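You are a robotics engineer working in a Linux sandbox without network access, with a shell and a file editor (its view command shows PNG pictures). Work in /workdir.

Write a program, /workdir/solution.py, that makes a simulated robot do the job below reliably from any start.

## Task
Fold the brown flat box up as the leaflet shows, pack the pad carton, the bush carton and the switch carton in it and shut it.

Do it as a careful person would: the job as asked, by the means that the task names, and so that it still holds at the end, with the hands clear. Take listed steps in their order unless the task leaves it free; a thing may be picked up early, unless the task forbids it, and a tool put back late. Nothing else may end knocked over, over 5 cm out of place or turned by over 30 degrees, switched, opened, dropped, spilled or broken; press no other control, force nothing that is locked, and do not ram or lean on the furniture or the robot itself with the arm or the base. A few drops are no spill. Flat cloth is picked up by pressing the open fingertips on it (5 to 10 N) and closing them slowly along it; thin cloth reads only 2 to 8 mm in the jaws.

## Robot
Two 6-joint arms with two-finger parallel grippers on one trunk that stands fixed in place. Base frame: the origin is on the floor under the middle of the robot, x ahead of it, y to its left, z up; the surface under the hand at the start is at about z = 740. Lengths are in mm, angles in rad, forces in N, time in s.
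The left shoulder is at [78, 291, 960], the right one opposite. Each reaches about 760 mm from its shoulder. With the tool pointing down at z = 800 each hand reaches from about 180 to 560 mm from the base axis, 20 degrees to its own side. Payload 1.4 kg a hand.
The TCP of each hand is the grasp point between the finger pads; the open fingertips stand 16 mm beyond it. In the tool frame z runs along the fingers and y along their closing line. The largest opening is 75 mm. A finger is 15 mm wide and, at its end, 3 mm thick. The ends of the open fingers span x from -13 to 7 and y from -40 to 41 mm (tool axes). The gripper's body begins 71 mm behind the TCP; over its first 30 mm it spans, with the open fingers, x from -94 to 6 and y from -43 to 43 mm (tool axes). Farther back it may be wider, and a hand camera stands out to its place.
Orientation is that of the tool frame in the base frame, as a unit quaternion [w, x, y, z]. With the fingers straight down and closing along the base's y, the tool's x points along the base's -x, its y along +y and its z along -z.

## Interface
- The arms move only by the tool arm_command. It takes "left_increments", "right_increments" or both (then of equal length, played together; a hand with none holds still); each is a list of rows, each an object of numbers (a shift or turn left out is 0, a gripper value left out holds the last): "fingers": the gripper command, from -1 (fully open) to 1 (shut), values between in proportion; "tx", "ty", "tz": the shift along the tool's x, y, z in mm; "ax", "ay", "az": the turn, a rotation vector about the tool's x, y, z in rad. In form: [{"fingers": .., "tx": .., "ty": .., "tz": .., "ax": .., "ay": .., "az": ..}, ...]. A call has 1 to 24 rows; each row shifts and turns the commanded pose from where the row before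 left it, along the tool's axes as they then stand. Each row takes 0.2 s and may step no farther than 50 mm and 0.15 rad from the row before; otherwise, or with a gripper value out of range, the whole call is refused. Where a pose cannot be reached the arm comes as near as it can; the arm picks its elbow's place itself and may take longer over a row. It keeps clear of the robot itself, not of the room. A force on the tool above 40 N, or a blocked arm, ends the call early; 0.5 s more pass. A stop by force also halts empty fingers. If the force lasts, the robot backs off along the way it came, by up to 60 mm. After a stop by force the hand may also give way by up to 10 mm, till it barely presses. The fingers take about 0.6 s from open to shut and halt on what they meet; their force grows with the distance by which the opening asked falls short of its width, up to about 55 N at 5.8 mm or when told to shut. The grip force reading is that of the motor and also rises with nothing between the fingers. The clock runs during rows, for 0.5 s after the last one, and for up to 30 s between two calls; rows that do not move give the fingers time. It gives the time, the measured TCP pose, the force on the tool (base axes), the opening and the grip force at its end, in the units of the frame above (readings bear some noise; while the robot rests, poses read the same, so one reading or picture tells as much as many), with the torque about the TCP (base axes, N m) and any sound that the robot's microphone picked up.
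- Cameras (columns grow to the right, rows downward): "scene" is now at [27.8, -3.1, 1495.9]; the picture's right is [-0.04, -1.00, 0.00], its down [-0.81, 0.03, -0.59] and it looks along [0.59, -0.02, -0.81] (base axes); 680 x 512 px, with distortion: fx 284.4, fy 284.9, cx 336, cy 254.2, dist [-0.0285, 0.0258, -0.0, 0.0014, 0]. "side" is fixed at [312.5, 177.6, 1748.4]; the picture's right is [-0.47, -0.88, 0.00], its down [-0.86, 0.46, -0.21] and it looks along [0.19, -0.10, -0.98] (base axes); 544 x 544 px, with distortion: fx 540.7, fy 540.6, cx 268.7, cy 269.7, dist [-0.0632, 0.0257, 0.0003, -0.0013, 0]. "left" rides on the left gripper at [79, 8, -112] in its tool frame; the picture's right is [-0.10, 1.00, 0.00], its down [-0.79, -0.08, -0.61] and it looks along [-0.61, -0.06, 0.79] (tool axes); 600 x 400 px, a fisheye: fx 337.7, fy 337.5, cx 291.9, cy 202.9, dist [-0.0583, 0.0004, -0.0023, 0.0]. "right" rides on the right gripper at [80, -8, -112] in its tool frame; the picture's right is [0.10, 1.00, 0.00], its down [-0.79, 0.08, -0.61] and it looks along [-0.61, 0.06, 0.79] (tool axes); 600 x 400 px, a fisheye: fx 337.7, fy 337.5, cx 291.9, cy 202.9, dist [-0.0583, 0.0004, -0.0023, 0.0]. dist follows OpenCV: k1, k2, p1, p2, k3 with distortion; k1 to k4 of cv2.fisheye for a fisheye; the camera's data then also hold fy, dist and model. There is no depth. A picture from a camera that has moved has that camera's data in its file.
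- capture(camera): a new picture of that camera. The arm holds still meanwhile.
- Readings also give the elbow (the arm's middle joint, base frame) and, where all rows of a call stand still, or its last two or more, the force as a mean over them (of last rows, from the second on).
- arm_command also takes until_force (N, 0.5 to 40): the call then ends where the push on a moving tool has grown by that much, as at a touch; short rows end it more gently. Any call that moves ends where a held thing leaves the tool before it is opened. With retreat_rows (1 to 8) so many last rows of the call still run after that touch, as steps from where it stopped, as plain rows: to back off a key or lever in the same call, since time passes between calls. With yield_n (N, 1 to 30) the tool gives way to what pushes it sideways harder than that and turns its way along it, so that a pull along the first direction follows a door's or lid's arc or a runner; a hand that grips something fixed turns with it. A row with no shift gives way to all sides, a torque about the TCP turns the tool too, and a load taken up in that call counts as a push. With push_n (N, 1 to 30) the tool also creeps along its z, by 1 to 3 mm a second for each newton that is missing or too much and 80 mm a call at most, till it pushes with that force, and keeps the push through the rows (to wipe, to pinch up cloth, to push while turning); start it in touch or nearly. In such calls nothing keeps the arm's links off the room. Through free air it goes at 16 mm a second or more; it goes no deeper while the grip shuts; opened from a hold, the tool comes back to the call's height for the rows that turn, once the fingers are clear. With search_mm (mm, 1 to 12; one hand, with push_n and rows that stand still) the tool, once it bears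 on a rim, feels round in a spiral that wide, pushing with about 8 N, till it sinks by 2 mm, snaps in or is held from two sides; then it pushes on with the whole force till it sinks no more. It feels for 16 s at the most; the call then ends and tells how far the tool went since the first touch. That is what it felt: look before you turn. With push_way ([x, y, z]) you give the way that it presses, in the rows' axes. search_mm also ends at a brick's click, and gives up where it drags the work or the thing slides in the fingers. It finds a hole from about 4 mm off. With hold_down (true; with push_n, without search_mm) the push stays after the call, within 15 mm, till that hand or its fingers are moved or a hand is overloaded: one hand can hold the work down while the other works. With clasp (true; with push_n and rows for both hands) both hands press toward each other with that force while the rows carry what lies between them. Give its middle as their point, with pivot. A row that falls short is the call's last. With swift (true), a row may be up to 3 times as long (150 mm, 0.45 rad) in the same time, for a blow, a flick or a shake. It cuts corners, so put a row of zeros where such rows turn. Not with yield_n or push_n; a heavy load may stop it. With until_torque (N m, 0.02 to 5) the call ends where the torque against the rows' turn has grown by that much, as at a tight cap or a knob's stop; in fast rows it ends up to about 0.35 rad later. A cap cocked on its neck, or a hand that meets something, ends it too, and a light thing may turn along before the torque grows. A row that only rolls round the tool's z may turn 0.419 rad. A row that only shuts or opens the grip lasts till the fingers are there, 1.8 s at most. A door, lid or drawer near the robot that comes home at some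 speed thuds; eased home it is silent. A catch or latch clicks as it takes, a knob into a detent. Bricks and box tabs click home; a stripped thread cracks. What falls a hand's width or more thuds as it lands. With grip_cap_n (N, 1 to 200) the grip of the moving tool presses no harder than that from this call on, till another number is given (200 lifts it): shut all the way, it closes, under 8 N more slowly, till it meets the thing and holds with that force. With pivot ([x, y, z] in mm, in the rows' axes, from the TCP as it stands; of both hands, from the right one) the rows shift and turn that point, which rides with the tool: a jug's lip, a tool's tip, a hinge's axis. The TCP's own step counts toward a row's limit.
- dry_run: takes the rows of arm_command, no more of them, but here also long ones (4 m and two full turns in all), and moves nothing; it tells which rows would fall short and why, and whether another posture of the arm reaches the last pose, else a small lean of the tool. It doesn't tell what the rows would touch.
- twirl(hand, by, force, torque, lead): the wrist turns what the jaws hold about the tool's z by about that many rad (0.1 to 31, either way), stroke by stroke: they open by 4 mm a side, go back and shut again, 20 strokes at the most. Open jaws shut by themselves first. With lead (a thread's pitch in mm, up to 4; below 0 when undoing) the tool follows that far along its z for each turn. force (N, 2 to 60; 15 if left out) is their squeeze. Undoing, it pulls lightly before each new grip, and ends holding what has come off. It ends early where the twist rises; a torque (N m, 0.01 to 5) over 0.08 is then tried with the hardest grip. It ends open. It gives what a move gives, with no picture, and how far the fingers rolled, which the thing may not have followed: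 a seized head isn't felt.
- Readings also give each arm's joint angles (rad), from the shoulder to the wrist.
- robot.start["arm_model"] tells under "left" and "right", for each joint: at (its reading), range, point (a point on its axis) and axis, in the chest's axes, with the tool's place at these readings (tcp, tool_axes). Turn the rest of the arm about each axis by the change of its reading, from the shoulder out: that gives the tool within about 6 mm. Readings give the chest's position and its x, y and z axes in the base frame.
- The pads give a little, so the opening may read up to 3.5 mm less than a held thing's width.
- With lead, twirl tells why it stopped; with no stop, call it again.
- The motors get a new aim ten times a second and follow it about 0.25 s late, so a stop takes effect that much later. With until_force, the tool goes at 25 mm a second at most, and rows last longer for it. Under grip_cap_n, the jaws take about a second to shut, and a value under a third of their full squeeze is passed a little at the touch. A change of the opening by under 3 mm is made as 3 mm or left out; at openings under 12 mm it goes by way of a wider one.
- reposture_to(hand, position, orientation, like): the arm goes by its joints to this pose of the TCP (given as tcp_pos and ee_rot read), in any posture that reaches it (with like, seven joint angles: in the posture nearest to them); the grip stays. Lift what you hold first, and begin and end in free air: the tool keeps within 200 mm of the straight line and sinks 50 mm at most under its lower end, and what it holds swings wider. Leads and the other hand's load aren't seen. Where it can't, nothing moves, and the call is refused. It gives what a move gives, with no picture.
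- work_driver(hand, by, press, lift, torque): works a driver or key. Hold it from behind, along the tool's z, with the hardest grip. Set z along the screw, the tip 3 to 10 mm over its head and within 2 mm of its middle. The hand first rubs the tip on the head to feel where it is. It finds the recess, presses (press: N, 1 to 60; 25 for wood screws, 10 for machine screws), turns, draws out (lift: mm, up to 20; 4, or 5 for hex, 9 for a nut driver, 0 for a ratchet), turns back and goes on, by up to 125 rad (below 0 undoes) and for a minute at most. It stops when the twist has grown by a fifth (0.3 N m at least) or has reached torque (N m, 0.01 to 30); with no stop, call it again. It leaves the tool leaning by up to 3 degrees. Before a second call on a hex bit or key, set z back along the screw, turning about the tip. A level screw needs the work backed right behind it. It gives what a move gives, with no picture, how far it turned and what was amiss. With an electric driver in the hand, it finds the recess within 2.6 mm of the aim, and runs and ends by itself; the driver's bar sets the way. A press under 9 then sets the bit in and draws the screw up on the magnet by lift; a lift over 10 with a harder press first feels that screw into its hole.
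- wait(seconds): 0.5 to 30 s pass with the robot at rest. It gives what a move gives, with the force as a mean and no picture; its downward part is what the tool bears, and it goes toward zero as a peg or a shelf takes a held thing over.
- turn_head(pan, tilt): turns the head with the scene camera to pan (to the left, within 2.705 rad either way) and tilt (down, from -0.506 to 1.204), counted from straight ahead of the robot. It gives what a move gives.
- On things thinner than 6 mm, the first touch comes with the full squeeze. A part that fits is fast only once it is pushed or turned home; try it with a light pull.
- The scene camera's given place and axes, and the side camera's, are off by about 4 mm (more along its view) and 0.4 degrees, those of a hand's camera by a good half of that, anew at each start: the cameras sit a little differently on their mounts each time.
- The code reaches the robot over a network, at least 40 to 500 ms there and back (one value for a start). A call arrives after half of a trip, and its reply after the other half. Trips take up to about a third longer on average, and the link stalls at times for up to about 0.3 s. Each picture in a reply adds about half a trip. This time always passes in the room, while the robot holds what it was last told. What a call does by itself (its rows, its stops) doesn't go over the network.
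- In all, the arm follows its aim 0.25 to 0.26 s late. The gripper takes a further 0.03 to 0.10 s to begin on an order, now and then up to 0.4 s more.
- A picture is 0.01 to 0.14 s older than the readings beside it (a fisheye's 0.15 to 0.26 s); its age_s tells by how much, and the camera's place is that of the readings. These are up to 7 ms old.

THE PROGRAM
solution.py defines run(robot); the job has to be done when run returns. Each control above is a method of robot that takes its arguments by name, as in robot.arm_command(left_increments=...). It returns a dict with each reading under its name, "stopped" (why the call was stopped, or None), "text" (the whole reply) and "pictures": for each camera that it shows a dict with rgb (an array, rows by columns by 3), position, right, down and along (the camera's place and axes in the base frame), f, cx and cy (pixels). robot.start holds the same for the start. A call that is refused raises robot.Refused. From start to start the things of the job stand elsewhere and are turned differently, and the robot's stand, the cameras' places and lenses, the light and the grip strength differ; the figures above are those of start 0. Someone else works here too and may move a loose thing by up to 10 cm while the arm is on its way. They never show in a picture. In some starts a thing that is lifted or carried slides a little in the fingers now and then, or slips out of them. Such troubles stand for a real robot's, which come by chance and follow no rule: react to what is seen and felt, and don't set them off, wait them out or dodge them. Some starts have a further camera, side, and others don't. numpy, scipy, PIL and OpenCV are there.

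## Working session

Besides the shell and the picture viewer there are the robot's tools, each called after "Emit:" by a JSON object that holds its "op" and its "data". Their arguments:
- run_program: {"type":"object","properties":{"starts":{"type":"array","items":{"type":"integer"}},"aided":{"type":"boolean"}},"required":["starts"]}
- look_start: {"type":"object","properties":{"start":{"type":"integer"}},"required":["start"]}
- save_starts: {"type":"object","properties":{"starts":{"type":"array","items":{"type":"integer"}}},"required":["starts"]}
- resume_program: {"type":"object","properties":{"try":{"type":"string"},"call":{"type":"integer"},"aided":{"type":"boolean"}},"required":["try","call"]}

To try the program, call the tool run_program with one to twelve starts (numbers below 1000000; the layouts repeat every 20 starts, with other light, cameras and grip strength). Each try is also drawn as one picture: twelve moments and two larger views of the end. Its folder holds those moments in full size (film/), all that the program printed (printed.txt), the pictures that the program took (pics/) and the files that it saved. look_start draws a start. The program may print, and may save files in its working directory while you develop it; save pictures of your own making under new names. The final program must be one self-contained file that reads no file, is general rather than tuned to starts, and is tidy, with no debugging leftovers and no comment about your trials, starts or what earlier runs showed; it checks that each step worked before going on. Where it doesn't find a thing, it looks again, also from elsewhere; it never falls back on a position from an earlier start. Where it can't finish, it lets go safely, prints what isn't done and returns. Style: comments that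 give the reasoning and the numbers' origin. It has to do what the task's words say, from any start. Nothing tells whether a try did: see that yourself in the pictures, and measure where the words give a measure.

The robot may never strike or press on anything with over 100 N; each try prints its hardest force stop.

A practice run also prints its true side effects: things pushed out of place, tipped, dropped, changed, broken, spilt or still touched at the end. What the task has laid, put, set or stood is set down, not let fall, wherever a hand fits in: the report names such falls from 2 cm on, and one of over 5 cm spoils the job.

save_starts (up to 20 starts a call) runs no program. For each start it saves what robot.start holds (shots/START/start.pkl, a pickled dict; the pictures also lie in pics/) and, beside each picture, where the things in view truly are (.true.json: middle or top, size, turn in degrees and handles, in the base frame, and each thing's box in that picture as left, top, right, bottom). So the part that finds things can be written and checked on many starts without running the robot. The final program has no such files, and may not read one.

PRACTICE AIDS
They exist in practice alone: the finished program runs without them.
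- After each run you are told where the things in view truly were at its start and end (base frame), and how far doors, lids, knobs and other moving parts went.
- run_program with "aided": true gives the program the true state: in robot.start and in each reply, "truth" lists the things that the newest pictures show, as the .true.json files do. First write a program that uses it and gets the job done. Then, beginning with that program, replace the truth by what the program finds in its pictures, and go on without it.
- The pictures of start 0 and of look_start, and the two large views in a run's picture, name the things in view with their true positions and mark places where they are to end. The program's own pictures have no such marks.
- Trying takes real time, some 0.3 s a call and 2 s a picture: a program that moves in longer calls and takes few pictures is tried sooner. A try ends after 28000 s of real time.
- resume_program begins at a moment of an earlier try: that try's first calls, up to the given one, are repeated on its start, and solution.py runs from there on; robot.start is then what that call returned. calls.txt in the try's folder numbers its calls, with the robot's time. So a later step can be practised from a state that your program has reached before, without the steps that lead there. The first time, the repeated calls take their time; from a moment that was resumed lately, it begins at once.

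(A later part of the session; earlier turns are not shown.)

```bash
cd /workdir && sed -n 561,1120p solution.py
```

```text
            joints = joints + change * min(1, 0.4 / np.abs(change).max())
        return joints, -1.0

    def errors(self, joints, camera=False):
        """How the tool (or its camera) is shifted and turned by each error of ARM_SPREAD."""
        at, axes, points, jacobian = self.chain(joints)
        # Rough link masses (kg) are enough: the fitted sag of each joint scales its torque.
        loads = [(2, (points[1] + points[2]) / 2, 1.5), (3, (points[2] + points[3]) / 2, 1.0),
                 (4, points[4], 0.5), (5, points[5], 0.4), (6, at + axes @ (-35, 0, -100), 0.7)]
        torque = np.zeros(6)
        for count, centre, mass in loads:
            moments = np.cross(centre - points[:count], -UP * 9.81 * mass / 1000)
            torque[:count] += (moments * jacobian[3:, :count].T).sum(1)
        foot = np.eye(6)
        foot[:3, 3:] = -skew(at - self.foot)
        return np.hstack([jacobian, np.kron(np.eye(2), axes) * camera, (jacobian * torque)[:, 1:5],
                          foot, jacobian * (joints - MID_POSTURE)])

    def error(self, joints):
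        return self.errors(joints) @ self.belief.mean[ARMS[self.name]]

    def see_fingers(self, picture):
        """The open fingers' ends in the hand's own picture show how its camera sits on its mount."""
        at, axes = self.reading
        ends = at + FINGER_ENDS @ axes.T
        expected = picture.project(ends)
        found = [picture.finger_end(pixel) for pixel in expected]
        if self.opening > 74 and all(pixel is not None for pixel in found):
            points = ends.repeat(2, 0)
            gradient = pixel_gradient(picture, points, np.tile(np.eye(2), (2, 1)))
            mount = self.errors(self.joints, camera=True) - self.errors(self.joints)
            jacobian = -np.c_[gradient, np.cross(points - at, gradient)] @ mount
            self.belief.measure(ARMS[self.name], jacobian, (found - expected).ravel(), 1.0)

    def pose(self):
        """Where the tool truly is."""
        error = self.error(self.joints) - FLEX * self.chain(self.joints)[3] @ self.lead
        return self.reading[0] + error[:3], rot(error[3:]) @ self.reading[1]

    def pose_at(self, joints):
        """Where the tool truly is at these joint readings, without a load."""
        (at, axes), error = self.chain(joints)[:2], self.error(joints)
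        return at + error[:3], rot(error[3:]) @ axes

    def where(self, point=TIP):
        at, axes = self.pose()
        return at + axes @ point

    def give(self, way, point=TIP):
        """How many millimetres the tool's point gives along a way for each newton along it."""
        _, axes, _, jacobian = self.chain(self.joints)
        return ((np.r_[way, np.cross(axes @ point, way)] @ jacobian) ** 2 / STIFFNESS).sum() / 1000

    def margin(self, at, axes, point=TIP):
        """How far the joints stay from their limits (rad) with the tool's point at this place."""
        return self.joints_for(at - axes @ point, axes)[1]

    def away(self, at):
        return unit((at - self.foot) * (1, 1, 0))

    def easy_axes(self, at, tilt=0.0, roll=0.0):
        """The hand tilted away from the arm's foot, and rolled so that its camera goes outward."""
        camera = rot(-UP * self.side * roll * DEG) @ -self.away(at)
        return rot(np.cross(self.away(at), UP) * tilt * DEG) @ hand_axes(-UP, camera)

    def off(self, step, shift, **changes):
        """A step through free air, shifted from another. It tilts outward if its reach needs it."""
        at, point = step.at + shift, TIP if step.point is None else step.point
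        tilted = (rot(np.cross(self.away(at), UP) * tilt * DEG) @ step.axes for tilt in range(0, 60, 4))
        axes = next((axes for axes in tilted if self.margin(at, axes, point) > 0.15), step.axes)
        return replace(step, **{"at": at, "axes": axes, "force": None, "speed": FAST, **changes})

    def above(self, at, tilt=0.0, roll=0.0, opening=None):
        """A step through free air to an easy pose."""
        return self.off(Step(at, self.easy_axes(at, tilt, roll), opening=opening), ZERO)

    def joints_for(self, at, axes, near=None):
        """The joint readings at which the tool truly has this pose, and their margin."""
        near = self.solve(at, axes, near)[0]
        error = self.error(near)
        return self.solve(at - error[:3], rot(-error[3:]) @ axes, near)

    def rows_to(self, joints, opening):
        """Rows that take the command to these joints, within a row's 50 mm and 0.15 rad."""
        at, axes = self.chain(joints)[:2]
        count = 1 + int(max(np.linalg.norm(at - self.command[0]) / 47,
                            np.linalg.norm(rotvec(self.command[1].T @ axes)) / 0.14))
        rows = []
        for between in np.linspace(self.commanded_joints, joints, count + 1)[1:]:
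            at, axes = self.chain(between)[:2]
            move = np.r_[self.command[1].T @ (at - self.command[0]), rotvec(self.command[1].T @ axes)]
            rows.append(dict(zip(("tx", "ty", "tz", "ax", "ay", "az"), move.tolist())))
            if opening is not None:
                rows[-1]["fingers"] = float(np.clip(1 - opening / 37.5, -1, 1))
            self.command = at, axes
        self.commanded_joints = joints
        return rows

    def plan(self, step):
        """Rows for one step. The command leads the path by what force and friction will bend."""
        self.step = step
        point = TIP if step.point is None else step.point
        force = ZERO if step.force is None else step.force
        first, (last, margin) = self.goal_joints, self.joints_for(step.at - step.axes @ point, step.axes)
        if margin < 0.01:
            raise Trouble(f"the {self.name} arm cannot reach {step.at.round()}")
        start, start_axes = self.pose_at(first)
        start, start_force, stride = start + start_axes @ point, self.force, step.speed * ROW_TIME
        count = max(1, np.linalg.norm(step.at - start) / stride,
                    np.linalg.norm(rotvec(start_axes.T @ step.axes)) / 0.1,
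                    np.linalg.norm(force - start_force) / max(2, stride / 4))
        rows = []
        for share in np.linspace(0, 1, int(np.ceil(count - 0.05)) + 1)[1:]:
            # The point goes straight. The hand turns as the joints would, so never past their limits.
            between = first + (last - first) * share
            axes = self.pose_at(between)[1]
            joints, margin = self.joints_for(start + (step.at - start) * share - axes @ point, axes, between)
            joints = joints if margin > 0.08 else between
            self.force = start_force + (force - start_force) * share
            wrench = np.r_[self.force, np.cross(axes @ point, self.force)] / 1000
            lead = self.chain(joints)[3].T @ wrench / STIFFNESS
            # Friction opposes a joint's motion, or the growing load on one that stands still.
            loading = np.where(np.abs(lead) > np.abs(self.lead), lead - self.lead, 0)
            moving = joints - self.goal_joints
            drive = np.where(np.abs(moving) > 0.002, moving, moving + loading)
            self.heading = np.clip(self.heading + drive / 0.002, -1, 1)
            self.goal_joints, self.lead = joints, lead
            rows += self.rows_to(joints + (1 + FLEX) * lead + FRICTION_LAG * self.heading, step.opening)
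        return rows


def hand_axes(along, camera, pitch=0.0):
    """Tool axes with the fingers along one way and the camera to another, then pitched toward it."""
    z = unit(along)
    x = unit(camera - z * (z @ camera))
    return np.array([x, np.cross(z, x), z]).T @ rot(vec(0, pitch * DEG, 0))


# ---------------------------------------------------------------- finding things on the bench

class View:
    """A picture laid onto a level plane, in colours relative to the bench's own.

    Row i, column j shows the place corner + step * (i, j).
    """

    def __init__(self, picture, height, corner=(60.0, -720.0), shape=(180, 360), step=4.0):
        self.eye, self.height, self.corner, self.step = picture.position, height, vec(*corner), step
        self.places = self.corner + step * np.moveaxis(np.indices(shape), 0, -1)
        pixels = picture.project(np.dstack([self.places, np.full(shape, height)])).astype("f4")
        rgb = cv2.remap(picture.rgb, pixels, None, cv2.INTER_LINEAR).astype("f4")
        # Of the bright part of the view, the bench is the widest stretch and less brown than card.
        light, brown = rgb.mean(-1), (rgb[..., 0] - rgb[..., 2]) / (rgb.sum(-1) + 10)
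        bright = light >= 0.65 * np.percentile(light, 90)
        rgb /= np.median(rgb[bright & (brown < np.percentile(brown[bright], 20) + 0.04)], 0) + 0.1
        self.light = rgb.mean(-1)
        self.red, self.green, self.blue = np.moveaxis(rgb, -1, 0) / (rgb.sum(-1) + 0.05)
        brown = self.red - self.blue
        self.card = (brown > 0.08) & (brown < 0.35) & (self.light > 0.5)
        self.bench = (np.abs(brown) < 0.05) & (self.light > 0.6)

    def cells(self, points):
        """Where points of the room appear, as OpenCV's column and row in sixteenths."""
        rays = points - self.eye
        places = self.eye[:2] + rays[:, :2] * (self.height - self.eye[2]) / rays[:, 2:]
        return ((places - self.corner)[:, ::-1] / self.step * 16).round().astype("i4")

    def mask(self, solids):
        mask = np.zeros(self.light.shape, "u1")
        for corners in solids:
            cv2.fillConvexPoly(mask, cv2.convexHull(self.cells(corners)), 1, shift=4)
        return mask

    def match(self, evidence, solids, band):
        """The shift at which solids cover most evidence and a band of mm around them least."""
        mask = self.mask(solids)
        around = cv2.dilate(mask, np.ones((1 + 2 * int(band / self.step),) * 2))
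        column, row, width, height = cv2.boundingRect(around)
        template = (2.0 * mask - around)[row:row + height, column:column + width].astype("f4")
        evidence = np.pad(evidence, ((height // 2,) * 2, (width // 2,) * 2)).astype("f4")
        score = cv2.matchTemplate(evidence, template, cv2.TM_CCORR) / np.abs(template).sum()
        best = np.unravel_index(score.argmax(), score.shape)
        return score[best], (vec(*best) - (row + height // 2, column + width // 2)) * self.step


def find_box(picture, angles, yaws):
    """The share that matches, and the place and turn, of the box folded to these angles."""
    view = View(picture, TABLE + CARD)
    # Steep card is dark but as brown as any. The cartons in the box leave holes in it.
    card = binary_fill_holes((view.red - view.blue > 0.08) & (view.light > 0.15))
    evidence = card * 1.0 - (view.bench & ~card)

    def match(middle, yaw):
        score, shift = view.match(evidence, Shape(np.r_[middle, yaw, angles]).panels(), 16)
        return (score, *(middle + shift), yaw)

    # Raised panels look different from place to place, so they are drawn again where they were found.
    _, *place, best = max(match(view.places.mean((0, 1)), yaw) for yaw in yaws)
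    return max(match(vec(*place), best + turn * DEG) for turn in (-4, -2, 0, 2, 4))


def find_bench_edge(picture):
    """The x from which on the bench is seen. The robot's own table hides any edge nearer than 190."""
    view = View(picture, TABLE)
    top = cv2.morphologyEx((view.bench | view.card).astype("u1"), cv2.MORPH_OPEN, np.ones((15, 1)))
    ahead = np.abs(view.places[0, :, 1]) < 450
    return float(np.median(view.places[top.argmax(0), 0, 0][ahead]))


def find_leaflet(picture):
    """The outline of the bench behind the standing leaflet's foot: the largest white patch ahead."""
    view = View(picture, TABLE, (300.0, -520.0), (160, 260))
    # The bench is mottled up to 1.1, the paper is lighter than 1.16. Its ruled lines are bridged.
    white = cv2.morphologyEx((view.light > 1.12).astype("u1"), cv2.MORPH_CLOSE, np.ones((5, 5)))
    labels = cv2.connectedComponents(white)[1]
    patch = view.places[labels == np.bincount(labels[labels > 0], minlength=1).argmax()]
    return cv2.convexHull(patch.astype("f4"))[:, 0]


# Length, width and height, measured in rectified pictures like the blank.
CARTONS = {"pad": (74, 54, 17), "bush": (60, 32, 20), "switch": (64, 30, 22)}


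def carton_evidence(view, name):
    """From 1 where the view has this carton's colour to -1 where it has another; 0 on black."""
    if name == "bush":
        # Yellow comes to 0.18, card to 0.04, and card in the box's shade to 0.11.
        level = view.green - view.blue - np.abs(view.red - view.green) / 2
        level = level - np.interp(view.light, (0.4, 0.7), (0.16, 0.09))
    elif name == "switch":
        level = view.blue - view.red - 0.07
    else:
        # White is told from the grey bench by the light nearby, as shade falls on both alike.
        window = (1 + 2 * int(70 / view.step),) * 2
        weight = (view.bench & (view.light < 1.12)) + 1e-3 * (view.light > 0.6) + 1e-6
        nearby = np.clip(cv2.blur(view.light * weight, window) / cv2.blur(weight, window), 0.5, 1.08)
        level = np.minimum(view.light / nearby - 1.1, 0.11 - np.abs(view.red - view.blue))
    black = (level < 0) & (view.light < 0.45) & (view.red - view.blue < 0.12)
    evidence = (np.clip(level / 0.04, -1, 1) * ~black).astype("f4")
    # A patch longer than any carton is the leaflet or an arm. Print leaves gaps of up to 14 mm.
    _, labels, boxes, _ = cv2.connectedComponentsWithStats((evidence > 0.3).astype("u1"))
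    evidence[(boxes[labels, 2:4].max(-1) * view.step > 125) & (labels > 0)] = -1
    return cv2.morphologyEx(evidence, cv2.MORPH_CLOSE, np.ones((1 + 2 * int(7 / view.step),) * 2))


def find_carton(picture, name, near=None, floor=TABLE):
    """A carton's place and turn, anywhere on the bench or within 130 mm of near; else None."""
    size = vec(*CARTONS[name])
    window = ((110.0, -680.0), (220, 454), 3.0) if near is None else (near[:2] - 130, (174, 174), 1.5)
    view = View(picture, floor + size[2], *window)
    evidence = carton_evidence(view, name)
    # The white carton's shaded sides are as grey as the bench, so only its top counts.
    levels = (1,) if name == "pad" else (0, 1)
    corners = np.array([(x, y, z) for x in (-0.5, 0.5) for y in (-0.5, 0.5) for z in levels]) * size

    def solid(place):
        return [corners @ rot(UP * place[2]).T + (*place[:2], floor)]

    middle, found = view.places.mean((0, 1)), []
    for yaw in np.arange(0, 180, 10) * DEG:
        score, shift = view.match(evidence, solid([*middle, yaw]), 15)
        found.append((score, *(middle + shift), yaw))
    place = vec(*max(found)[1:])
    for stride in (4, 4, 2, 2, 1, 1):
        for way in np.diag([1, 1, 2 * DEG]) * stride:
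            place = max((place, place - way, place + way),
                        key=lambda guess: (view.mask(solid(guess)) * evidence).sum())
    # Other things match by up to 0.5 from close by, and by more in the head's coarse view.
    return place if max(found)[0] > (0.7 if near is None else 0.6) else None


# ---------------------------------------------------------------- the robot as a whole

PARKED = vec(300, 420, 950)  # the left hand's place out of the head's view of the box
WIDE = vec(180, 540, 1000)  # and out of its view of the whole bench


class Cell:
    """The robot's controls, with both arms and the belief kept up to date.

    The blank lies with its lid to the right or to the left. All moves are written for the right
    and mirrored for the left: front is the arm at the box's front wall, back the one at its lid.
    """

    def __init__(self, robot):
        self.robot, self.belief = robot, Belief()
        self.left, self.right = (Arm(robot.start, name, self.belief) for name in ("left", "right"))
        self.arms = (self.left, self.right)
        self.bench_edge = self.leaflet = None
        self.mirror, self.clicks, self.retaken = 1, 0, set()

    @property
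    def front(self):
        return self.arms[::self.mirror][0]

    @property
    def back(self):
        return self.arms[::self.mirror][1]

    def other(self, arm):
        return self.right if arm is self.left else self.left

    def way(self, x, y, z=0.0):
        """A way in the box's axes, in the room."""
        return rot(UP * self.belief.mean[2]) @ vec(x, y, z)

    def at(self, x, y, z=0.0):
        """A point in the box's axes, in the room."""
        return vec(*self.belief.mean[:2], TABLE) + self.way(x, y, z)

    def place(self, x, y=0.0, turn=0.0):
        """A place for the box, mirrored. Unturned, it lies straight across the bench."""
        return vec(x, y * self.mirror, (90 + self.mirror * (90 + turn)) * DEG)

    def read(self, reply):
        for arm in self.arms:
            arm.read(reply)
        self.clicks += reply["text"].count("click")

    def restart(self, arms, stopped=True):
        """Commands each hand to where it is.

        After a stop its command is only roughly known, and after a row out of reach it may be off.
        Close to other things the robot refuses; this is then made up for when the arm is parked.
        """
        for arm in arms:
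            (at, axes), arm.adrift = arm.reading, True
            if stopped:
                arm.restart()
            x, y, z, w = Rotation.from_matrix(axes).as_quat()
            with suppress(self.robot.Refused):
                reply = self.robot.reposture_to(hand=arm.name, position=at.tolist(), orientation=[w, x, y, z],
                                                like=arm.readings)
                arm.restart()
                arm.adrift = False
                self.read(reply)

    def move(self, paths, tries=10, **options):
        """Takes each arm along its steps, two arms step for step together."""
        before = [dict(vars(arm)) for arm in paths]
        rows, ends = {arm: [] for arm in paths}, []
        try:
            for steps in zip(*paths.values()):
                for arm, step in zip(paths, steps):
                    rows[arm] += arm.plan(step)
                ends.append(max(map(len, rows.values())))
                for some in rows.values():
                    some += [{}] * (ends[-1] - len(some))
        except Trouble:
            for arm, state in zip(paths, before):
                vars(arm).update(state)
            raise
        for first in range(0, ends[-1], 24):
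            chunk = {arm.name + "_increments": rows[arm][first:first + 24] for arm in paths}
            reply = self.robot.arm_command(**chunk, **options)
            self.read(reply)
            if not reply["stopped"] and "out of reach" not in reply["text"]:
                continue
            pressing = {arm: [arm.step] for arm in self.arms if arm not in paths and arm.force.any()}
            self.restart(self.arms, reply["stopped"])
            if pressing and tries > 0:
                self.move(pressing, tries - 1)
            # Card that slides between the fingers passes for a thing lost, and card that jolts a hand
            # at rest passes for a blow. Both are let pass a few times.
            resting = [f"|{arm.name} hand" for arm in self.arms if arm not in paths]
            row = re.search(rf"row (\d+).*(held thing left{''.join(resting)})", reply["stopped"] or "")
            if not row or tries <= 0:
                raise Trouble(reply["stopped"] or "out of reach")
            done, cost = np.searchsorted(ends, first + int(row[1])), 1 if "held" in row[2] else 4
            return self.move({arm: steps[done:] for arm, steps in paths.items()}, tries - cost, **options)

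    def go(self, arm, *steps, **options):
        self.move({arm: steps}, **options)

    def pause(self, seconds):
        self.read(self.robot.wait(seconds=seconds))

    def settle(self, arm):
        """A hand's picture is older than its readings, so the hand has to have come to rest."""
        for _ in range(5):
            before = arm.reading[0]
            self.pause(0.5)
            if np.linalg.norm(arm.reading[0] - before) < 1.5:
                return

    def grip(self, arm, step, force, least):
        """Shuts the fingers at this step, and checks that at least so many mm lie between them."""
        self.go(arm, *[replace(step, opening=0)] * 4, grip_cap_n=force)
        if arm.opening < least:
            raise Trouble(f"the {arm.name} hand shut on nothing")

    def park(self, *arms, at=PARKED, opening=None):
        self.move({arm: [arm.above(at * (1, arm.side, 1), opening=opening)] for arm in arms or self.arms})
        self.restart([arm for arm in arms or self.arms if arm.adrift])

    def back_off(self):
        """Eases both hands where they are, lets go, draws them out along their fingers and parks."""
        for arm in self.arms:
            at, axes = arm.pose()
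            here, opening = Step(at, axes, ZERO, speed=60), min(arm.opening + 20, 75)
            out = arm.off(here, -60 * axes[:, 2], speed=100)
            self.go(arm, here, *[replace(here, opening=opening)] * 2, out,
                    arm.off(out, UP * max(0, PARKED[2] - out.at[2])))
        self.park()

    def picture(self, arm=None):
        """A picture from a hand or else the head, with the known errors of its camera put right."""
        camera = arm.name if arm else "scene"
        if arm:
            self.settle(arm)
        reply = self.robot.capture(camera=camera)
        self.clicks += reply["text"].count("click")
        picture = Picture(reply["pictures"][camera])
        if arm:
            arm.see_fingers(picture)
            picture.block, picture.pivot = ARMS[arm.name], arm.reading[0]
            picture.errors = arm.errors(arm.joints, camera=True)
        else:
            picture.block, picture.pivot = HEAD, picture.position
            picture.errors = np.kron(np.eye(2), picture.axes)
        picture.correct(picture.errors @ self.belief.mean[picture.block])
        if self.bench_edge:  # the floor may be as brown as the card
            floor = np.array([(x, y, TABLE) for x, y in ((-300, -500), (3, -500), (3, 500), (-300, 500))])
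            picture.paint(picture.hidden, floor + AHEAD * self.bench_edge, 1, 20)
        return picture

    def sees_box(self, arm=None):
        return self.belief.observe(self.picture(arm)) > 0

    def look(self, arm):
        """Checks the box's place from this hand, else from the head. It may have slid meanwhile."""
        picture = self.picture(arm)
        for shift, turn in ((3, 1), (12, 4)):
            self.belief.shaken(shift, turn)
            if self.belief.observe(picture):
                return
        if not self.sees_box():
            raise Trouble("the box is not where it was")

    def survey(self):
        """Finds the box with the head, wherever it lies and however far a raised lid has swung."""
        belief, picture = self.belief, self.picture()
        belief.shaken(4, 1)
        if belief.observe(picture):
            return picture
        # Shut, the box looks the same from both ends. Once found, it won't have turned round.
        yaws = belief.mean[2] + np.arange(-45, 46, 3) * DEG if self.bench_edge else np.arange(0, 360, 3) * DEG
        guesses = [belief.mean[BOX][3:].copy()]
        if belief.angle("back") > 5:
            for angles in resting_angles(COVER)[::3]:
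                guesses.append(guesses[0].copy())
                guesses[-1][[CREASES.index(crease) for crease in COVER]] = angles * DEG
        (share, *place), angles = max(((find_box(picture, guess, yaws), guess) for guess in guesses),
                                      key=lambda found: found[0])
        if share < 0.5:
            raise Trouble("the box is not in view")
        belief.put(np.r_[place, angles])
        belief.observe(picture)
        return picture

    def sights(self, creases):
        """Pictures of these panels from the head and, slantwise from either side, from both hands."""
        self.park()
        pictures = [self.survey()]
        corners = np.vstack([corners for corners, (name, _) in zip(self.belief.shape().panels(), OUTLINES)
                             if name in creases])
        target = (corners.min(0) + corners.max(0)) / 2
        height = max(corners[:, 2].max() for corners in self.belief.shape().panels()) + 50
        for arm in self.arms:
            # From here the target lies 300 mm off, in the half of the picture that the hand leaves free.
            at = arm.foot + arm.away(target) * max(np.linalg.norm((target - arm.foot)[:2]) - 90, 250)
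            self.go(arm, arm.above(vec(*at[:2], max(target[2] + 150, height)), 24, opening=75))
            pictures.append(self.picture(arm))
            self.park(arm)
        return pictures

    def inspect(self, *groups):
        """Measures the angles of creases, group by group. Those of a group are searched together."""
        creases = [crease for group in groups for crease in group]
        for crease in creases:
            self.belief.expect(crease, self.belief.angle(crease), 8)
        pictures = self.sights(creases)
        for group in groups:
            self.belief.scan(pictures, group)
        self.belief.shaken(3, 1)
        for picture in pictures:
            self.belief.observe(picture)


# ---------------------------------------------------------------- ways of working the card
#
# A crease bends like a spring up to 17 degrees and yields under a steady torque from there on.
# Let go, it keeps about 0.6 of what it was bent beyond those 17, and 5 to 8 degrees more if it was
# held for ten seconds. So a panel that is to stand square has to be folded almost flat.

YIELD_TORQUE = 100.0  # N mm, for a side or the front wall


def springback(top):
    """The angle at which a crease comes to rest after it was folded to top."""
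    return 0.585 * (top - 17)


class Crease:
    """One of the base's creases, seen from its end. Angles: 0 lies flat outward, 90 is upright."""

    def __init__(self, cell, x, y, out):
        self.cell, self.spot, self.outward = cell, (x, y, CARD / 2), out

    @property
    def hinge(self):
        return self.cell.at(*self.spot)

    def way(self, angle=0.0):
        return lean(self.cell.way(*self.outward), UP, angle)

    def plane(self, out, up):
        return self.way() * out + UP * up

    def at(self, radius, angle):
        """A point on the panel's outer face."""
        return self.hinge + radius * self.way(angle) - CARD / 2 * self.way(angle + 90)

    def polar(self, point):
        """The radius and the panel's angle at which its outer face touches a point."""
        out, up = (point - self.hinge) @ self.way(), (point - self.hinge)[2]
        radius = np.hypot(out, up)
        return radius, (np.arctan2(up, out) / DEG + 90) % 360 - 90 + CARD / 2 / radius / DEG

    def hand(self, slant, camera=-AHEAD, pitch=0.0):
        """Tool axes that close across the crease, the hand leaning outward by slant."""
        return hand_axes(self.way(270 - slant), camera - self.way() * (self.way() @ camera), pitch)

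    def fingertip(self, axes, opening, outer=True):
        """The inner edge of the outer or the inner finger's end, in the tool's axes."""
        return TIP + (0, np.sign(axes[:, 1] @ self.way()) * (1 if outer else -1) * opening / 2, 0)

    def pad_corner(self, axes, opening):
        """The lowest point of the outer finger's pad."""
        pitched = abs(axes[2, 0]) > 0.05
        return self.fingertip(axes, opening) + (lowest_corner(axes, 0)[0] if pitched else 1, 0, 1)


class Sweep:
    """Leads a fingertip round a crease.

    The arm gives by several mm a newton, so what the tip lags tells how much force was missing,
    and that is added for the next step.
    """

    def __init__(self, cell, arm, crease, axes, point, extra=0.0):
        self.cell, self.arm, self.crease, self.axes, self.point = cell, arm, crease, axes, point
        self.extra = vec(extra, 0)  # along the arc and along the crease
        self.along, self.aside = np.cross(UP, crease.way()), 0.0

    def step(self, at, force=None, speed=120, opening=None):
        return Step(at, self.axes, self.point, opening, force, speed)

    def reached(self):
        return self.crease.polar(self.arm.where(self.point))
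```

Emit:
{"op": "run_program", "data": {"starts": [1056,1057,1058,1059,1060,1061,1062,1067,1073,54327,250006,777772]}}

```text
start 1056: the program ran to its end; ended at 1160 s after 587 calls; force stops 0; side effects: none; picture: runs/137_start1056/film.png
truly, at the start (base frame, mm): brown flat box middle [334.0, 114.0, 741.0], turned 157.0 degrees; pad carton middle [342.0, 449.0, 748.0], turned 66.0 degrees; brown flat box inside top [333.0, 113.0, 743.0], turned 157.0 degrees; bush carton middle [304.0, -281.0, 750.0], turned 62.0 degrees; switch carton middle [577.0, -292.0, 751.0], turned -164.0 degrees; brown flat box front wall middle [372.0, 204.0, 741.0], turned to -0.0 degrees (shut 90.0, open 0.0); brown flat box wall top middle [383.0, 230.0, 741.0], turned to -0.0 degrees (shut 90.0, open 0.0); brown flat box inner wall middle [395.0, 256.0, 741.0], turned to -0.0 degrees (shut 90.0, open 0.0); brown flat box right front ear middle [255.0, 254.0, 741.0], turned to -0.0 degrees (shut 90.0, open 0.0); brown flat box right side middle [217.0, 165.0, 741.0], turned to 0.0 degrees (shut 90.0, open 0.0); brown flat box lid middle [259.0, -59.0, 741.0], turned to -0.0 degrees (shut 90.0, open 0.0); brown flat box left front ear middle [489.0, 154.0, 741.0], turned to -0.0 degrees (shut 90.0, open 0.0); brown flat box left side middle [451.0, 64.0, 741.0], turned to 0.0 degrees (shut 90.0, open 0.0); brown flat box back wall middle [295.0, 25.0, 741.0], turned to -0.0 degrees (shut 90.0, open 0.0); brown flat box lid flap middle [225.0, -140.0, 741.0], turned to 0.0 degrees (shut 90.0, open 0.0); brown flat box left lid wing middle [365.0, -108.0, 741.0], turned to 0.0 degrees (shut 90.0, open 0.0)
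truly, at the end (base frame, mm): brown flat box middle [369.0, 1.0, 741.0], turned -180.0 degrees; pad carton middle [369.0, -2.0, 751.0], turned -90.0 degrees; brown flat box inside top [369.0, 0.0, 743.0], turned -180.0 degrees; bush carton middle [427.0, 4.0, 753.0], turned -89.0 degrees; switch carton middle [311.0, 0.0, 754.0], turned -90.0 degrees; brown flat box wall top middle [369.0, 70.0, 793.0], turned to 82.0 degrees (shut 90.0, open 0.0); brown flat box right back ear middle [296.0, -67.0, 767.0], turned to 91.1 degrees (shut 90.0, open 0.0); brown flat box right front ear middle [296.0, 69.0, 767.0], turned to 89.6 degrees (shut 90.0, open 0.0); brown flat box back wall middle [369.0, -71.0, 767.0], turned to 87.7 degrees (shut 90.0, open 0.0); brown flat box front wall middle [369.0, 73.0, 767.0], turned to 89.5 degrees (shut 90.0, open 0.0); brown flat box inner wall middle [369.0, 66.0, 768.0], turned to 97.1 degrees (shut 90.0, open 0.0); brown flat box lid flap middle [369.0, 62.0, 769.0], turned to 86.6 degrees (shut 90.0, open 0.0); brown flat box left front ear middle [440.0, 70.0, 766.0], turned to 89.6 degrees (shut 90.0, open 0.0); brown flat box left back ear middle [442.0, -66.0, 766.0], turned to 91.3 degrees (shut 90.0, open 0.0)
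truly, parts that move: brown flat box front wall turns from 90 (shut) to 0 (open) degrees: -0 at the start, -6.2 to 90.7 on the way, 89.5 at the end; brown flat box wall top turns from 90 (shut) to 0 (open) degrees: -0 at the start, -0.2 to 98.4 on the way, 82 at the end; brown flat box inner wall turns from 90 (shut) to 0 (open) degrees: -0 at the start, -0 to 116.4 on the way, 97.1 at the end; brown flat box right front ear turns from 90 (shut) to 0 (open) degrees: -0 at the start, -28.7 to 166.2 on the way, 89.6 at the end; brown flat box right side turns from 90 (shut) to 0 (open) degrees: 0 at the start, 0 to 147 on the way, 89.7 at the end; brown flat box lid turns from 90 (shut) to 0 (open) degrees: -0 at the start, -1.5 to 93.2 on the way, 93.2 at the end; brown flat box left front ear turns from 90 (shut) to 0 (open) degrees: -0 at the start, -74.3 to 158.1 on the way, 89.6 at the end; brown flat box left side turns from 90 (shut) to 0 (open) degrees: 0 at the start, 0 to 159.6 on the way, 91.1 at the end
The box is folded, packed and shut.

start 1057: the program ran to its end; ended at 1027 s after 528 calls; force stops 0; side effects: none; picture: runs/137_start1057/film.png
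truly, at the start (base frame, mm): brown flat box middle [281.0, 56.0, 741.0], turned -171.0 degrees; pad carton middle [383.0, 301.0, 748.0], turned -157.0 degrees; brown flat box inside top [281.0, 54.0, 743.0], turned -171.0 degrees; bush carton middle [359.0, -429.0, 750.0], turned -148.0 degrees; switch carton middle [453.0, -268.0, 751.0], turned 19.0 degrees; brown flat box lid flap middle [326.0, -217.0, 741.0], turned to 0.0 degrees (shut 90.0, open 0.0); brown flat box lid middle [312.0, -131.0, 741.0], turned to -0.0 degrees (shut 90.0, open 0.0); brown flat box left lid wing middle [427.0, -115.0, 741.0], turned to 0.0 degrees (shut 90.0, open 0.0); brown flat box right lid wing middle [198.0, -153.0, 741.0], turned to 0.0 degrees (shut 90.0, open 0.0); brown flat box back wall middle [297.0, -40.0, 741.0], turned to -0.0 degrees (shut 90.0, open 0.0); brown flat box front wall middle [265.0, 152.0, 741.0], turned to -0.0 degrees (shut 90.0, open 0.0); brown flat box wall top middle [260.0, 180.0, 741.0], turned to -0.0 degrees (shut 90.0, open 0.0); brown flat box right side middle [155.0, 35.0, 741.0], turned to 0.0 degrees (shut 90.0, open 0.0); brown flat box left back ear middle [422.0, -19.0, 741.0], turned to 0.0 degrees (shut 90.0, open 0.0); brown flat box left side middle [406.0, 77.0, 741.0], turned to 0.0 degrees (shut 90.0, open 0.0); brown flat box inner wall middle [255.0, 208.0, 741.0], turned to -0.0 degrees (shut 90.0, open 0.0)
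truly, at the end (base frame, mm): brown flat box middle [367.0, 4.0, 741.0], turned -179.0 degrees; pad carton middle [368.0, -1.0, 751.0], turned 91.0 degrees; brown flat box inside top [367.0, 2.0, 743.0], turned -179.0 degrees; bush carton middle [425.0, 5.0, 753.0], turned -88.0 degrees; switch carton middle [307.0, 3.0, 754.0], turned 91.0 degrees; brown flat box wall top middle [366.0, 73.0, 793.0], turned to 84.4 degrees (shut 90.0, open 0.0); brown flat box right back ear middle [295.0, -65.0, 767.0], turned to 89.9 degrees (shut 90.0, open 0.0); brown flat box front wall middle [366.0, 76.0, 767.0], turned to 89.5 degrees (shut 90.0, open 0.0); brown flat box back wall middle [368.0, -69.0, 767.0], turned to 87.6 degrees (shut 90.0, open 0.0); brown flat box inner wall middle [366.0, 69.0, 768.0], turned to 94.8 degrees (shut 90.0, open 0.0); brown flat box lid flap middle [366.0, 64.0, 769.0], turned to 86.3 degrees (shut 90.0, open 0.0); brown flat box left front ear middle [438.0, 73.0, 766.0], turned to 89.6 degrees (shut 90.0, open 0.0); brown flat box left back ear middle [440.0, -63.0, 766.0], turned to 90.0 degrees (shut 90.0, open 0.0)
truly, parts that move: brown flat box lid flap turns from 90 (shut) to 0 (open) degrees: 0 at the start, -20.1 to 124 on the way, 86.3 at the end; brown flat box lid turns from 90 (shut) to 0 (open) degrees: -0 at the start, -1.9 to 93.5 on the way, 93.5 at the end; brown flat box left lid wing turns from 90 (shut) to 0 (open) degrees: 0 at the start, -2.1 to 159.2 on the way, 93.2 at the end; brown flat box right lid wing turns from 90 (shut) to 0 (open) degrees: 0 at the start, 0 to 156.5 on the way, 93.3 at the end; brown flat box back wall turns from 90 (shut) to 0 (open) degrees: -0 at the start, -7 to 90.5 on the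 way, 87.6 at the end; brown flat box front wall turns from 90 (shut) to 0 (open) degrees: -0 at the start, -8.4 to 90.6 on the way, 89.5 at the end; brown flat box wall top turns from 90 (shut) to 0 (open) degrees: -0 at the start, -0.2 to 98.5 on the way, 84.4 at the end; brown flat box right side turns from 90 (shut) to 0 (open) degrees: 0 at the start, 0 to 148.2 on the way, 89.6 at the end
The box is folded, packed and shut.

start 1058: the program ran to its end; ended at 1134 s after 584 calls; force stops 0; side effects: none; picture: runs/137_start1058/film.png
truly, at the start (base frame, mm): brown flat box middle [399.0, -122.0, 741.0], turned -163.0 degrees; pad carton middle [372.0, 364.0, 748.0], turned 118.0 degrees; brown flat box inside top [399.0, -123.0, 743.0], turned -163.0 degrees; bush carton middle [519.0, -498.0, 750.0], turned -134.0 degrees; switch carton middle [660.0, -454.0, 751.0], turned 147.0 degrees; brown flat box inner wall middle [354.0, 26.0, 741.0], turned to -0.0 degrees (shut 90.0, open 0.0); brown flat box right front ear middle [249.0, -66.0, 741.0], turned to -0.0 degrees (shut 90.0, open 0.0); brown flat box wall top middle [362.0, -1.0, 741.0], turned to -0.0 degrees (shut 90.0, open 0.0); brown flat box front wall middle [370.0, -29.0, 741.0], turned to -0.0 degrees (shut 90.0, open 0.0); brown flat box right side middle [277.0, -159.0, 741.0], turned to 0.0 degrees (shut 90.0, open 0.0); brown flat box left front ear middle [492.0, 9.0, 741.0], turned to -0.0 degrees (shut 90.0, open 0.0); brown flat box right lid wing middle [344.0, -340.0, 741.0], turned to 0.0 degrees (shut 90.0, open 0.0); brown flat box left side middle [520.0, -85.0, 741.0], turned to 0.0 degrees (shut 90.0, open 0.0); brown flat box right back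 ear middle [306.0, -251.0, 741.0], turned to 0.0 degrees (shut 90.0, open 0.0); brown flat box back wall middle [427.0, -215.0, 741.0], turned to -0.0 degrees (shut 90.0, open 0.0); brown flat box lid flap middle [480.0, -386.0, 741.0], turned to 0.0 degrees (shut 90.0, open 0.0)
truly, at the end (base frame, mm): brown flat box middle [363.0, -25.0, 741.0], turned 179.0 degrees; pad carton middle [372.0, 364.0, 748.0], turned 118.0 degrees; brown flat box inside top [363.0, -27.0, 743.0], turned 179.0 degrees; bush carton middle [519.0, -498.0, 750.0], turned -134.0 degrees; switch carton middle [660.0, -454.0, 751.0], turned 147.0 degrees; brown flat box lid flap middle [361.0, -302.0, 742.0], turned to -0.0 degrees (shut 90.0, open 0.0); brown flat box right lid wing middle [245.0, -217.0, 742.0], turned to 0.2 degrees (shut 90.0, open 0.0); brown flat box lid middle [362.0, -215.0, 742.0], turned to 0.0 degrees (shut 90.0, open 0.0); brown flat box left lid wing middle [478.0, -219.0, 742.0], turned to 0.2 degrees (shut 90.0, open 0.0); brown flat box back wall middle [362.0, -123.0, 741.0], turned to -0.0 degrees (shut 90.0, open 0.0); brown flat box right back ear middle [263.0, -93.0, 780.0], turned to 89.9 degrees (shut 90.0, open 0.0); brown flat box inner wall middle [364.0, 63.0, 823.0], turned to 1.5 degrees (shut 90.0, open 0.0); brown flat box wall top middle [364.0, 58.0, 795.0], turned to 1.5 degrees (shut 90.0, open 0.0); brown flat box left back ear middle [462.0, -94.0, 780.0], turned to 90.5 degrees (shut 90.0, open 0.0); brown flat box front wall middle [364.0, 52.0, 767.0], turned to 77.3 degrees (shut 90.0, open 0.0); brown flat box right front ear middle [265.0, 39.0, 780.0], turned to 98.3 degrees (shut 90.0, open 0.0)
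truly, parts that move: brown flat box inner wall turns from 90 (shut) to 0 (open) degrees: -0 at the start, -0 to 9.4 on the way, 1.5 at the end; brown flat box right front ear turns from 90 (shut) to 0 (open) degrees: -0 at the start, -25.1 to 166.1 on the way, 98.3 at the end; brown flat box wall top turns from 90 (shut) to 0 (open) degrees: -0 at the start, -0.2 to 12.1 on the way, 1.5 at the end; brown flat box front wall turns from 90 (shut) to 0 (open) degrees: -0 at the start, -5.6 to 132.9 on the way, 77.3 at the end; brown flat box right side turns from 90 (shut) to 0 (open) degrees: 0 at the start, 0 to 145.2 on the way, 44.6 at the end; brown flat box left front ear turns from 90 (shut) to 0 (open) degrees: -0 at the start, -27.9 to 159.2 on the way, 93.6 at the end; brown flat box right lid wing turns from 90 (shut) to 0 (open) degrees: 0 at the start, 0 to 0.3 on the way, 0.2 at the end; brown flat box left side turns from 90 (shut) to 0 (open) degrees: 0 at the start, 0 to 146.7 on the way, 44.5 at the end
roll the front wall over: the left hand shut on nothing
roll the front wall over: the tabs have not clicked home
roll the front wall over: the left hand shut on nothing
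roll the front wall over: the tabs have not clicked home
roll the front wall over: the left hand shut on nothing
roll the front wall over: the tabs have not clicked home
roll the front wall over: the left hand shut on nothing
roll the front wall over: the tabs have not clicked home
roll the front wall over: the left hand shut on nothing
roll the front wall over: the tabs have not clicked home
roll the front wall over: the left hand shut on nothing
roll the front wall over: the tabs have not clicked home
Not done: roll the front wall over, fold up the back, fold in the wings, fold in the flap, pack the pad carton, pack the bush carton, pack the switch carton, shut the lid

start 1059: the program ran to its end; ended at 1188 s after 549 calls; force stops 1, the hardest at 40 N; side effects: none; picture: runs/137_start1059/film.png
truly, at the start (base frame, mm): brown flat box middle [362.0, 166.0, 741.0], turned 152.0 degrees; pad carton middle [419.0, 461.0, 748.0], turned -111.0 degrees; brown flat box inside top [361.0, 165.0, 743.0], turned 152.0 degrees; bush carton middle [380.0, -187.0, 750.0], turned 165.0 degrees; switch carton middle [464.0, -70.0, 751.0], turned -70.0 degrees; brown flat box lid middle [273.0, -1.0, 741.0], turned to -0.0 degrees (shut 90.0, open 0.0); brown flat box lid flap middle [232.0, -78.0, 741.0], turned to 0.0 degrees (shut 90.0, open 0.0); brown flat box left lid wing middle [374.0, -58.0, 741.0], turned to 0.0 degrees (shut 90.0, open 0.0); brown flat box back wall middle [316.0, 80.0, 741.0], turned to -0.0 degrees (shut 90.0, open 0.0); brown flat box right lid wing middle [169.0, 51.0, 741.0], turned to 0.0 degrees (shut 90.0, open 0.0); brown flat box right side middle [250.0, 226.0, 741.0], turned to 0.0 degrees (shut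 90.0, open 0.0); brown flat box right front ear middle [296.0, 312.0, 741.0], turned to -0.0 degrees (shut 90.0, open 0.0); brown flat box left back ear middle [429.0, 21.0, 741.0], turned to 0.0 degrees (shut 90.0, open 0.0); brown flat box front wall middle [408.0, 252.0, 741.0], turned to -0.0 degrees (shut 90.0, open 0.0); brown flat box wall top middle [421.0, 277.0, 741.0], turned to -0.0 degrees (shut 90.0, open 0.0); brown flat box right back ear middle [204.0, 140.0, 741.0], turned to 0.0 degrees (shut 90.0, open 0.0)
truly, at the end (base frame, mm): brown flat box middle [367.0, -7.0, 741.0], turned 180.0 degrees; pad carton middle [369.0, -9.0, 751.0], turned 90.0 degrees; brown flat box inside top [367.0, -8.0, 743.0], turned 180.0 degrees; bush carton middle [429.0, -9.0, 753.0], turned -89.0 degrees; switch carton middle [310.0, -6.0, 754.0], turned 90.0 degrees; brown flat box wall top middle [367.0, 62.0, 793.0], turned to 80.9 degrees (shut 90.0, open 0.0); brown flat box right back ear middle [294.0, -74.0, 767.0], turned to 91.2 degrees (shut 90.0, open 0.0); brown flat box back wall middle [367.0, -79.0, 767.0], turned to 87.7 degrees (shut 90.0, open 0.0); brown flat box front wall middle [367.0, 65.0, 767.0], turned to 89.5 degrees (shut 90.0, open 0.0); brown flat box inner wall middle [367.0, 58.0, 769.0], turned to 98.2 degrees (shut 90.0, open 0.0); brown flat box lid flap middle [367.0, 54.0, 770.0], turned to 86.9 degrees (shut 90.0, open 0.0); brown flat box left front ear middle [439.0, 62.0, 766.0], turned to 89.6 degrees (shut 90.0, open 0.0); brown flat box left back ear middle [439.0, -74.0, 766.0], turned to 91.5 degrees (shut 90.0, open 0.0)
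truly, parts that move: brown flat box lid turns from 90 (shut) to 0 (open) degrees: -0 at the start, -1.4 to 92.9 on the way, 92.9 at the end; brown flat box lid flap turns from 90 (shut) to 0 (open) degrees: 0 at the start, -20.1 to 124.8 on the way, 86.9 at the end; brown flat box left lid wing turns from 90 (shut) to 0 (open) degrees: 0 at the start, 0 to 157.4 on the way, 92.3 at the end; brown flat box back wall turns from 90 (shut) to 0 (open) degrees: -0 at the start, -4.9 to 90.5 on the way, 87.7 at the end; brown flat box right lid wing turns from 90 (shut) to 0 (open) degrees: 0 at the start, -0.5 to 153.5 on the way, 90.5 at the end; brown flat box right side turns from 90 (shut) to 0 (open) degrees: 0 at the start, 0 to 147 on the way, 90.8 at the end; brown flat box right front ear turns from 90 (shut) to 0 (open) degrees: -0 at the start, -28.9 to 165.3 on the way, 89.6 at the end; brown flat box left back ear turns from 90 (shut) to 0 (open) degrees: 0 at the start, -70.1 to 161.4 on the way, 91.5 at the end
The box is folded, packed and shut.

start 1060: the program ran to its end; ended at 1288 s after 546 calls; force stops 0; side effects: none; picture: runs/137_start1060/film.png
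truly, at the start (base frame, mm): brown flat box middle [474.0, 96.0, 741.0], turned 164.0 degrees; pad carton middle [552.0, 339.0, 748.0], turned -108.0 degrees; brown flat box inside top [473.0, 95.0, 743.0], turned 164.0 degrees; bush carton middle [488.0, -307.0, 750.0], turned 61.0 degrees; switch carton middle [596.0, -232.0, 751.0], turned -68.0 degrees; brown flat box right lid wing middle [309.0, -57.0, 741.0], turned to 0.0 degrees (shut 90.0, open 0.0); brown flat box lid flap middle [398.0, -170.0, 741.0], turned to 0.0 degrees (shut 90.0, open 0.0); brown flat box right side middle [351.0, 131.0, 741.0], turned to 0.0 degrees (shut 90.0, open 0.0); brown flat box lid middle [422.0, -86.0, 741.0], turned to -0.0 degrees (shut 90.0, open 0.0); brown flat box right back ear middle [325.0, 38.0, 741.0], turned to 0.0 degrees (shut 90.0, open 0.0); brown flat box right front ear middle [378.0, 225.0, 741.0], turned to -0.0 degrees (shut 90.0, open 0.0); brown flat box back wall middle [447.0, 3.0, 741.0], turned to -0.0 degrees (shut 90.0, open 0.0); brown flat box left lid wing middle [533.0, -121.0, 741.0], turned to 0.0 degrees (shut 90.0, open 0.0); brown flat box front wall middle [500.0, 190.0, 741.0], turned to -0.0 degrees (shut 90.0, open 0.0); brown flat box wall top middle [508.0, 218.0, 741.0], turned to -0.0 degrees (shut 90.0, open 0.0); brown flat box inner wall middle [516.0, 245.0, 741.0], turned to -0.0 degrees (shut 90.0, open 0.0)
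truly, at the end (base frame, mm): brown flat box middle [402.0, 1.0, 741.0], turned -180.0 degrees; pad carton middle [399.0, -2.0, 751.0], turned -90.0 degrees; brown flat box inside top [402.0, 0.0, 743.0], turned -180.0 degrees; bush carton middle [459.0, 0.0, 753.0], turned -90.0 degrees; switch carton middle [343.0, -1.0, 754.0], turned 91.0 degrees; brown flat box wall top middle [402.0, 70.0, 793.0], turned to 85.0 degrees (shut 90.0, open 0.0); brown flat box right front ear middle [330.0, 69.0, 767.0], turned to 89.6 degrees (shut 90.0, open 0.0); brown flat box right back ear middle [330.0, -66.0, 767.0], turned to 92.0 degrees (shut 90.0, open 0.0); brown flat box front wall middle [402.0, 73.0, 767.0], turned to 89.5 degrees (shut 90.0, open 0.0); brown flat box inner wall middle [402.0, 66.0, 768.0], turned to 94.2 degrees (shut 90.0, open 0.0); brown flat box back wall middle [403.0, -71.0, 767.0], turned to 87.8 degrees (shut 90.0, open 0.0); brown flat box lid flap middle [402.0, 62.0, 769.0], turned to 86.7 degrees (shut 90.0, open 0.0); brown flat box left front ear middle [473.0, 70.0, 766.0], turned to 89.6 degrees (shut 90.0, open 0.0); brown flat box left back ear middle [475.0, -65.0, 766.0], turned to 92.4 degrees (shut 90.0, open 0.0)
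truly, parts that move: brown flat box right lid wing turns from 90 (shut) to 0 (open) degrees: 0 at the start, 0 to 156.4 on the way, 93.3 at the end; brown flat box lid flap turns from 90 (shut) to 0 (open) degrees: 0 at the start, -20.1 to 124.2 on the way, 86.7 at the end; brown flat box right side turns from 90 (shut) to 0 (open) degrees: 0 at the start, 0 to 150 on the way, 90.3 at the end; brown flat box lid turns from 90 (shut) to 0 (open) degrees: -0 at the start, -1.9 to 93.1 on the way, 93.1 at the end; brown flat box right back ear turns from 90 (shut) to 0 (open) degrees: 0 at the start, -41.1 to 165.1 on the way, 92 at the end; brown flat box right front ear turns from 90 (shut) to 0 (open) degrees: -0 at the start, -41.2 to 165.1 on the way, 89.6 at the end; brown flat box back wall turns from 90 (shut) to 0 (open) degrees: -0 at the start, -7.7 to 90.6 on the way, 87.8 at the end; brown flat box left lid wing turns from 90 (shut) to 0 (open) degrees: 0 at the start, -0.2 to 157.5 on the way, 92 at the end
The box is folded, packed and shut.

start 1061: the program ran to its end; ended at 1064 s after 561 calls; force stops 0; side effects: none; picture: runs/137_start1061/film.png
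truly, at the start (base frame, mm): brown flat box middle [453.0, 179.0, 741.0], turned 145.0 degrees; pad carton middle [451.0, 482.0, 748.0], turned 143.0 degrees; brown flat box inside top [452.0, 178.0, 743.0], turned 145.0 degrees; bush carton middle [496.0, -337.0, 750.0], turned -166.0 degrees; switch carton middle [561.0, -79.0, 751.0], turned -78.0 degrees; brown flat box right back ear middle [294.0, 172.0, 741.0], turned to 0.0 degrees (shut 90.0, open 0.0); brown flat box right lid wing middle [248.0, 87.0, 741.0], turned to 0.0 degrees (shut 90.0, open 0.0); brown flat box right side middle [349.0, 252.0, 741.0], turned to 0.0 degrees (shut 90.0, open 0.0); brown flat box back wall middle [398.0, 99.0, 741.0], turned to -0.0 degrees (shut 90.0, open 0.0); brown flat box lid middle [346.0, 24.0, 741.0], turned to 0.0 degrees (shut 90.0, open 0.0); brown flat box right front ear middle [404.0, 332.0, 741.0], turned to -0.0 degrees (shut 90.0, open 0.0); brown flat box lid flap middle [296.0, -48.0, 741.0], turned to 0.0 degrees (shut 90.0, open 0.0); brown flat box front wall middle [509.0, 259.0, 741.0], turned to -0.0 degrees (shut 90.0, open 0.0); brown flat box wall top middle [525.0, 283.0, 741.0], turned to -0.0 degrees (shut 90.0, open 0.0); brown flat box left back ear middle [503.0, 27.0, 741.0], turned to 0.0 degrees (shut 90.0, open 0.0); brown flat box left lid wing middle [439.0, -45.0, 741.0], turned to 0.0 degrees (shut 90.0, open 0.0)
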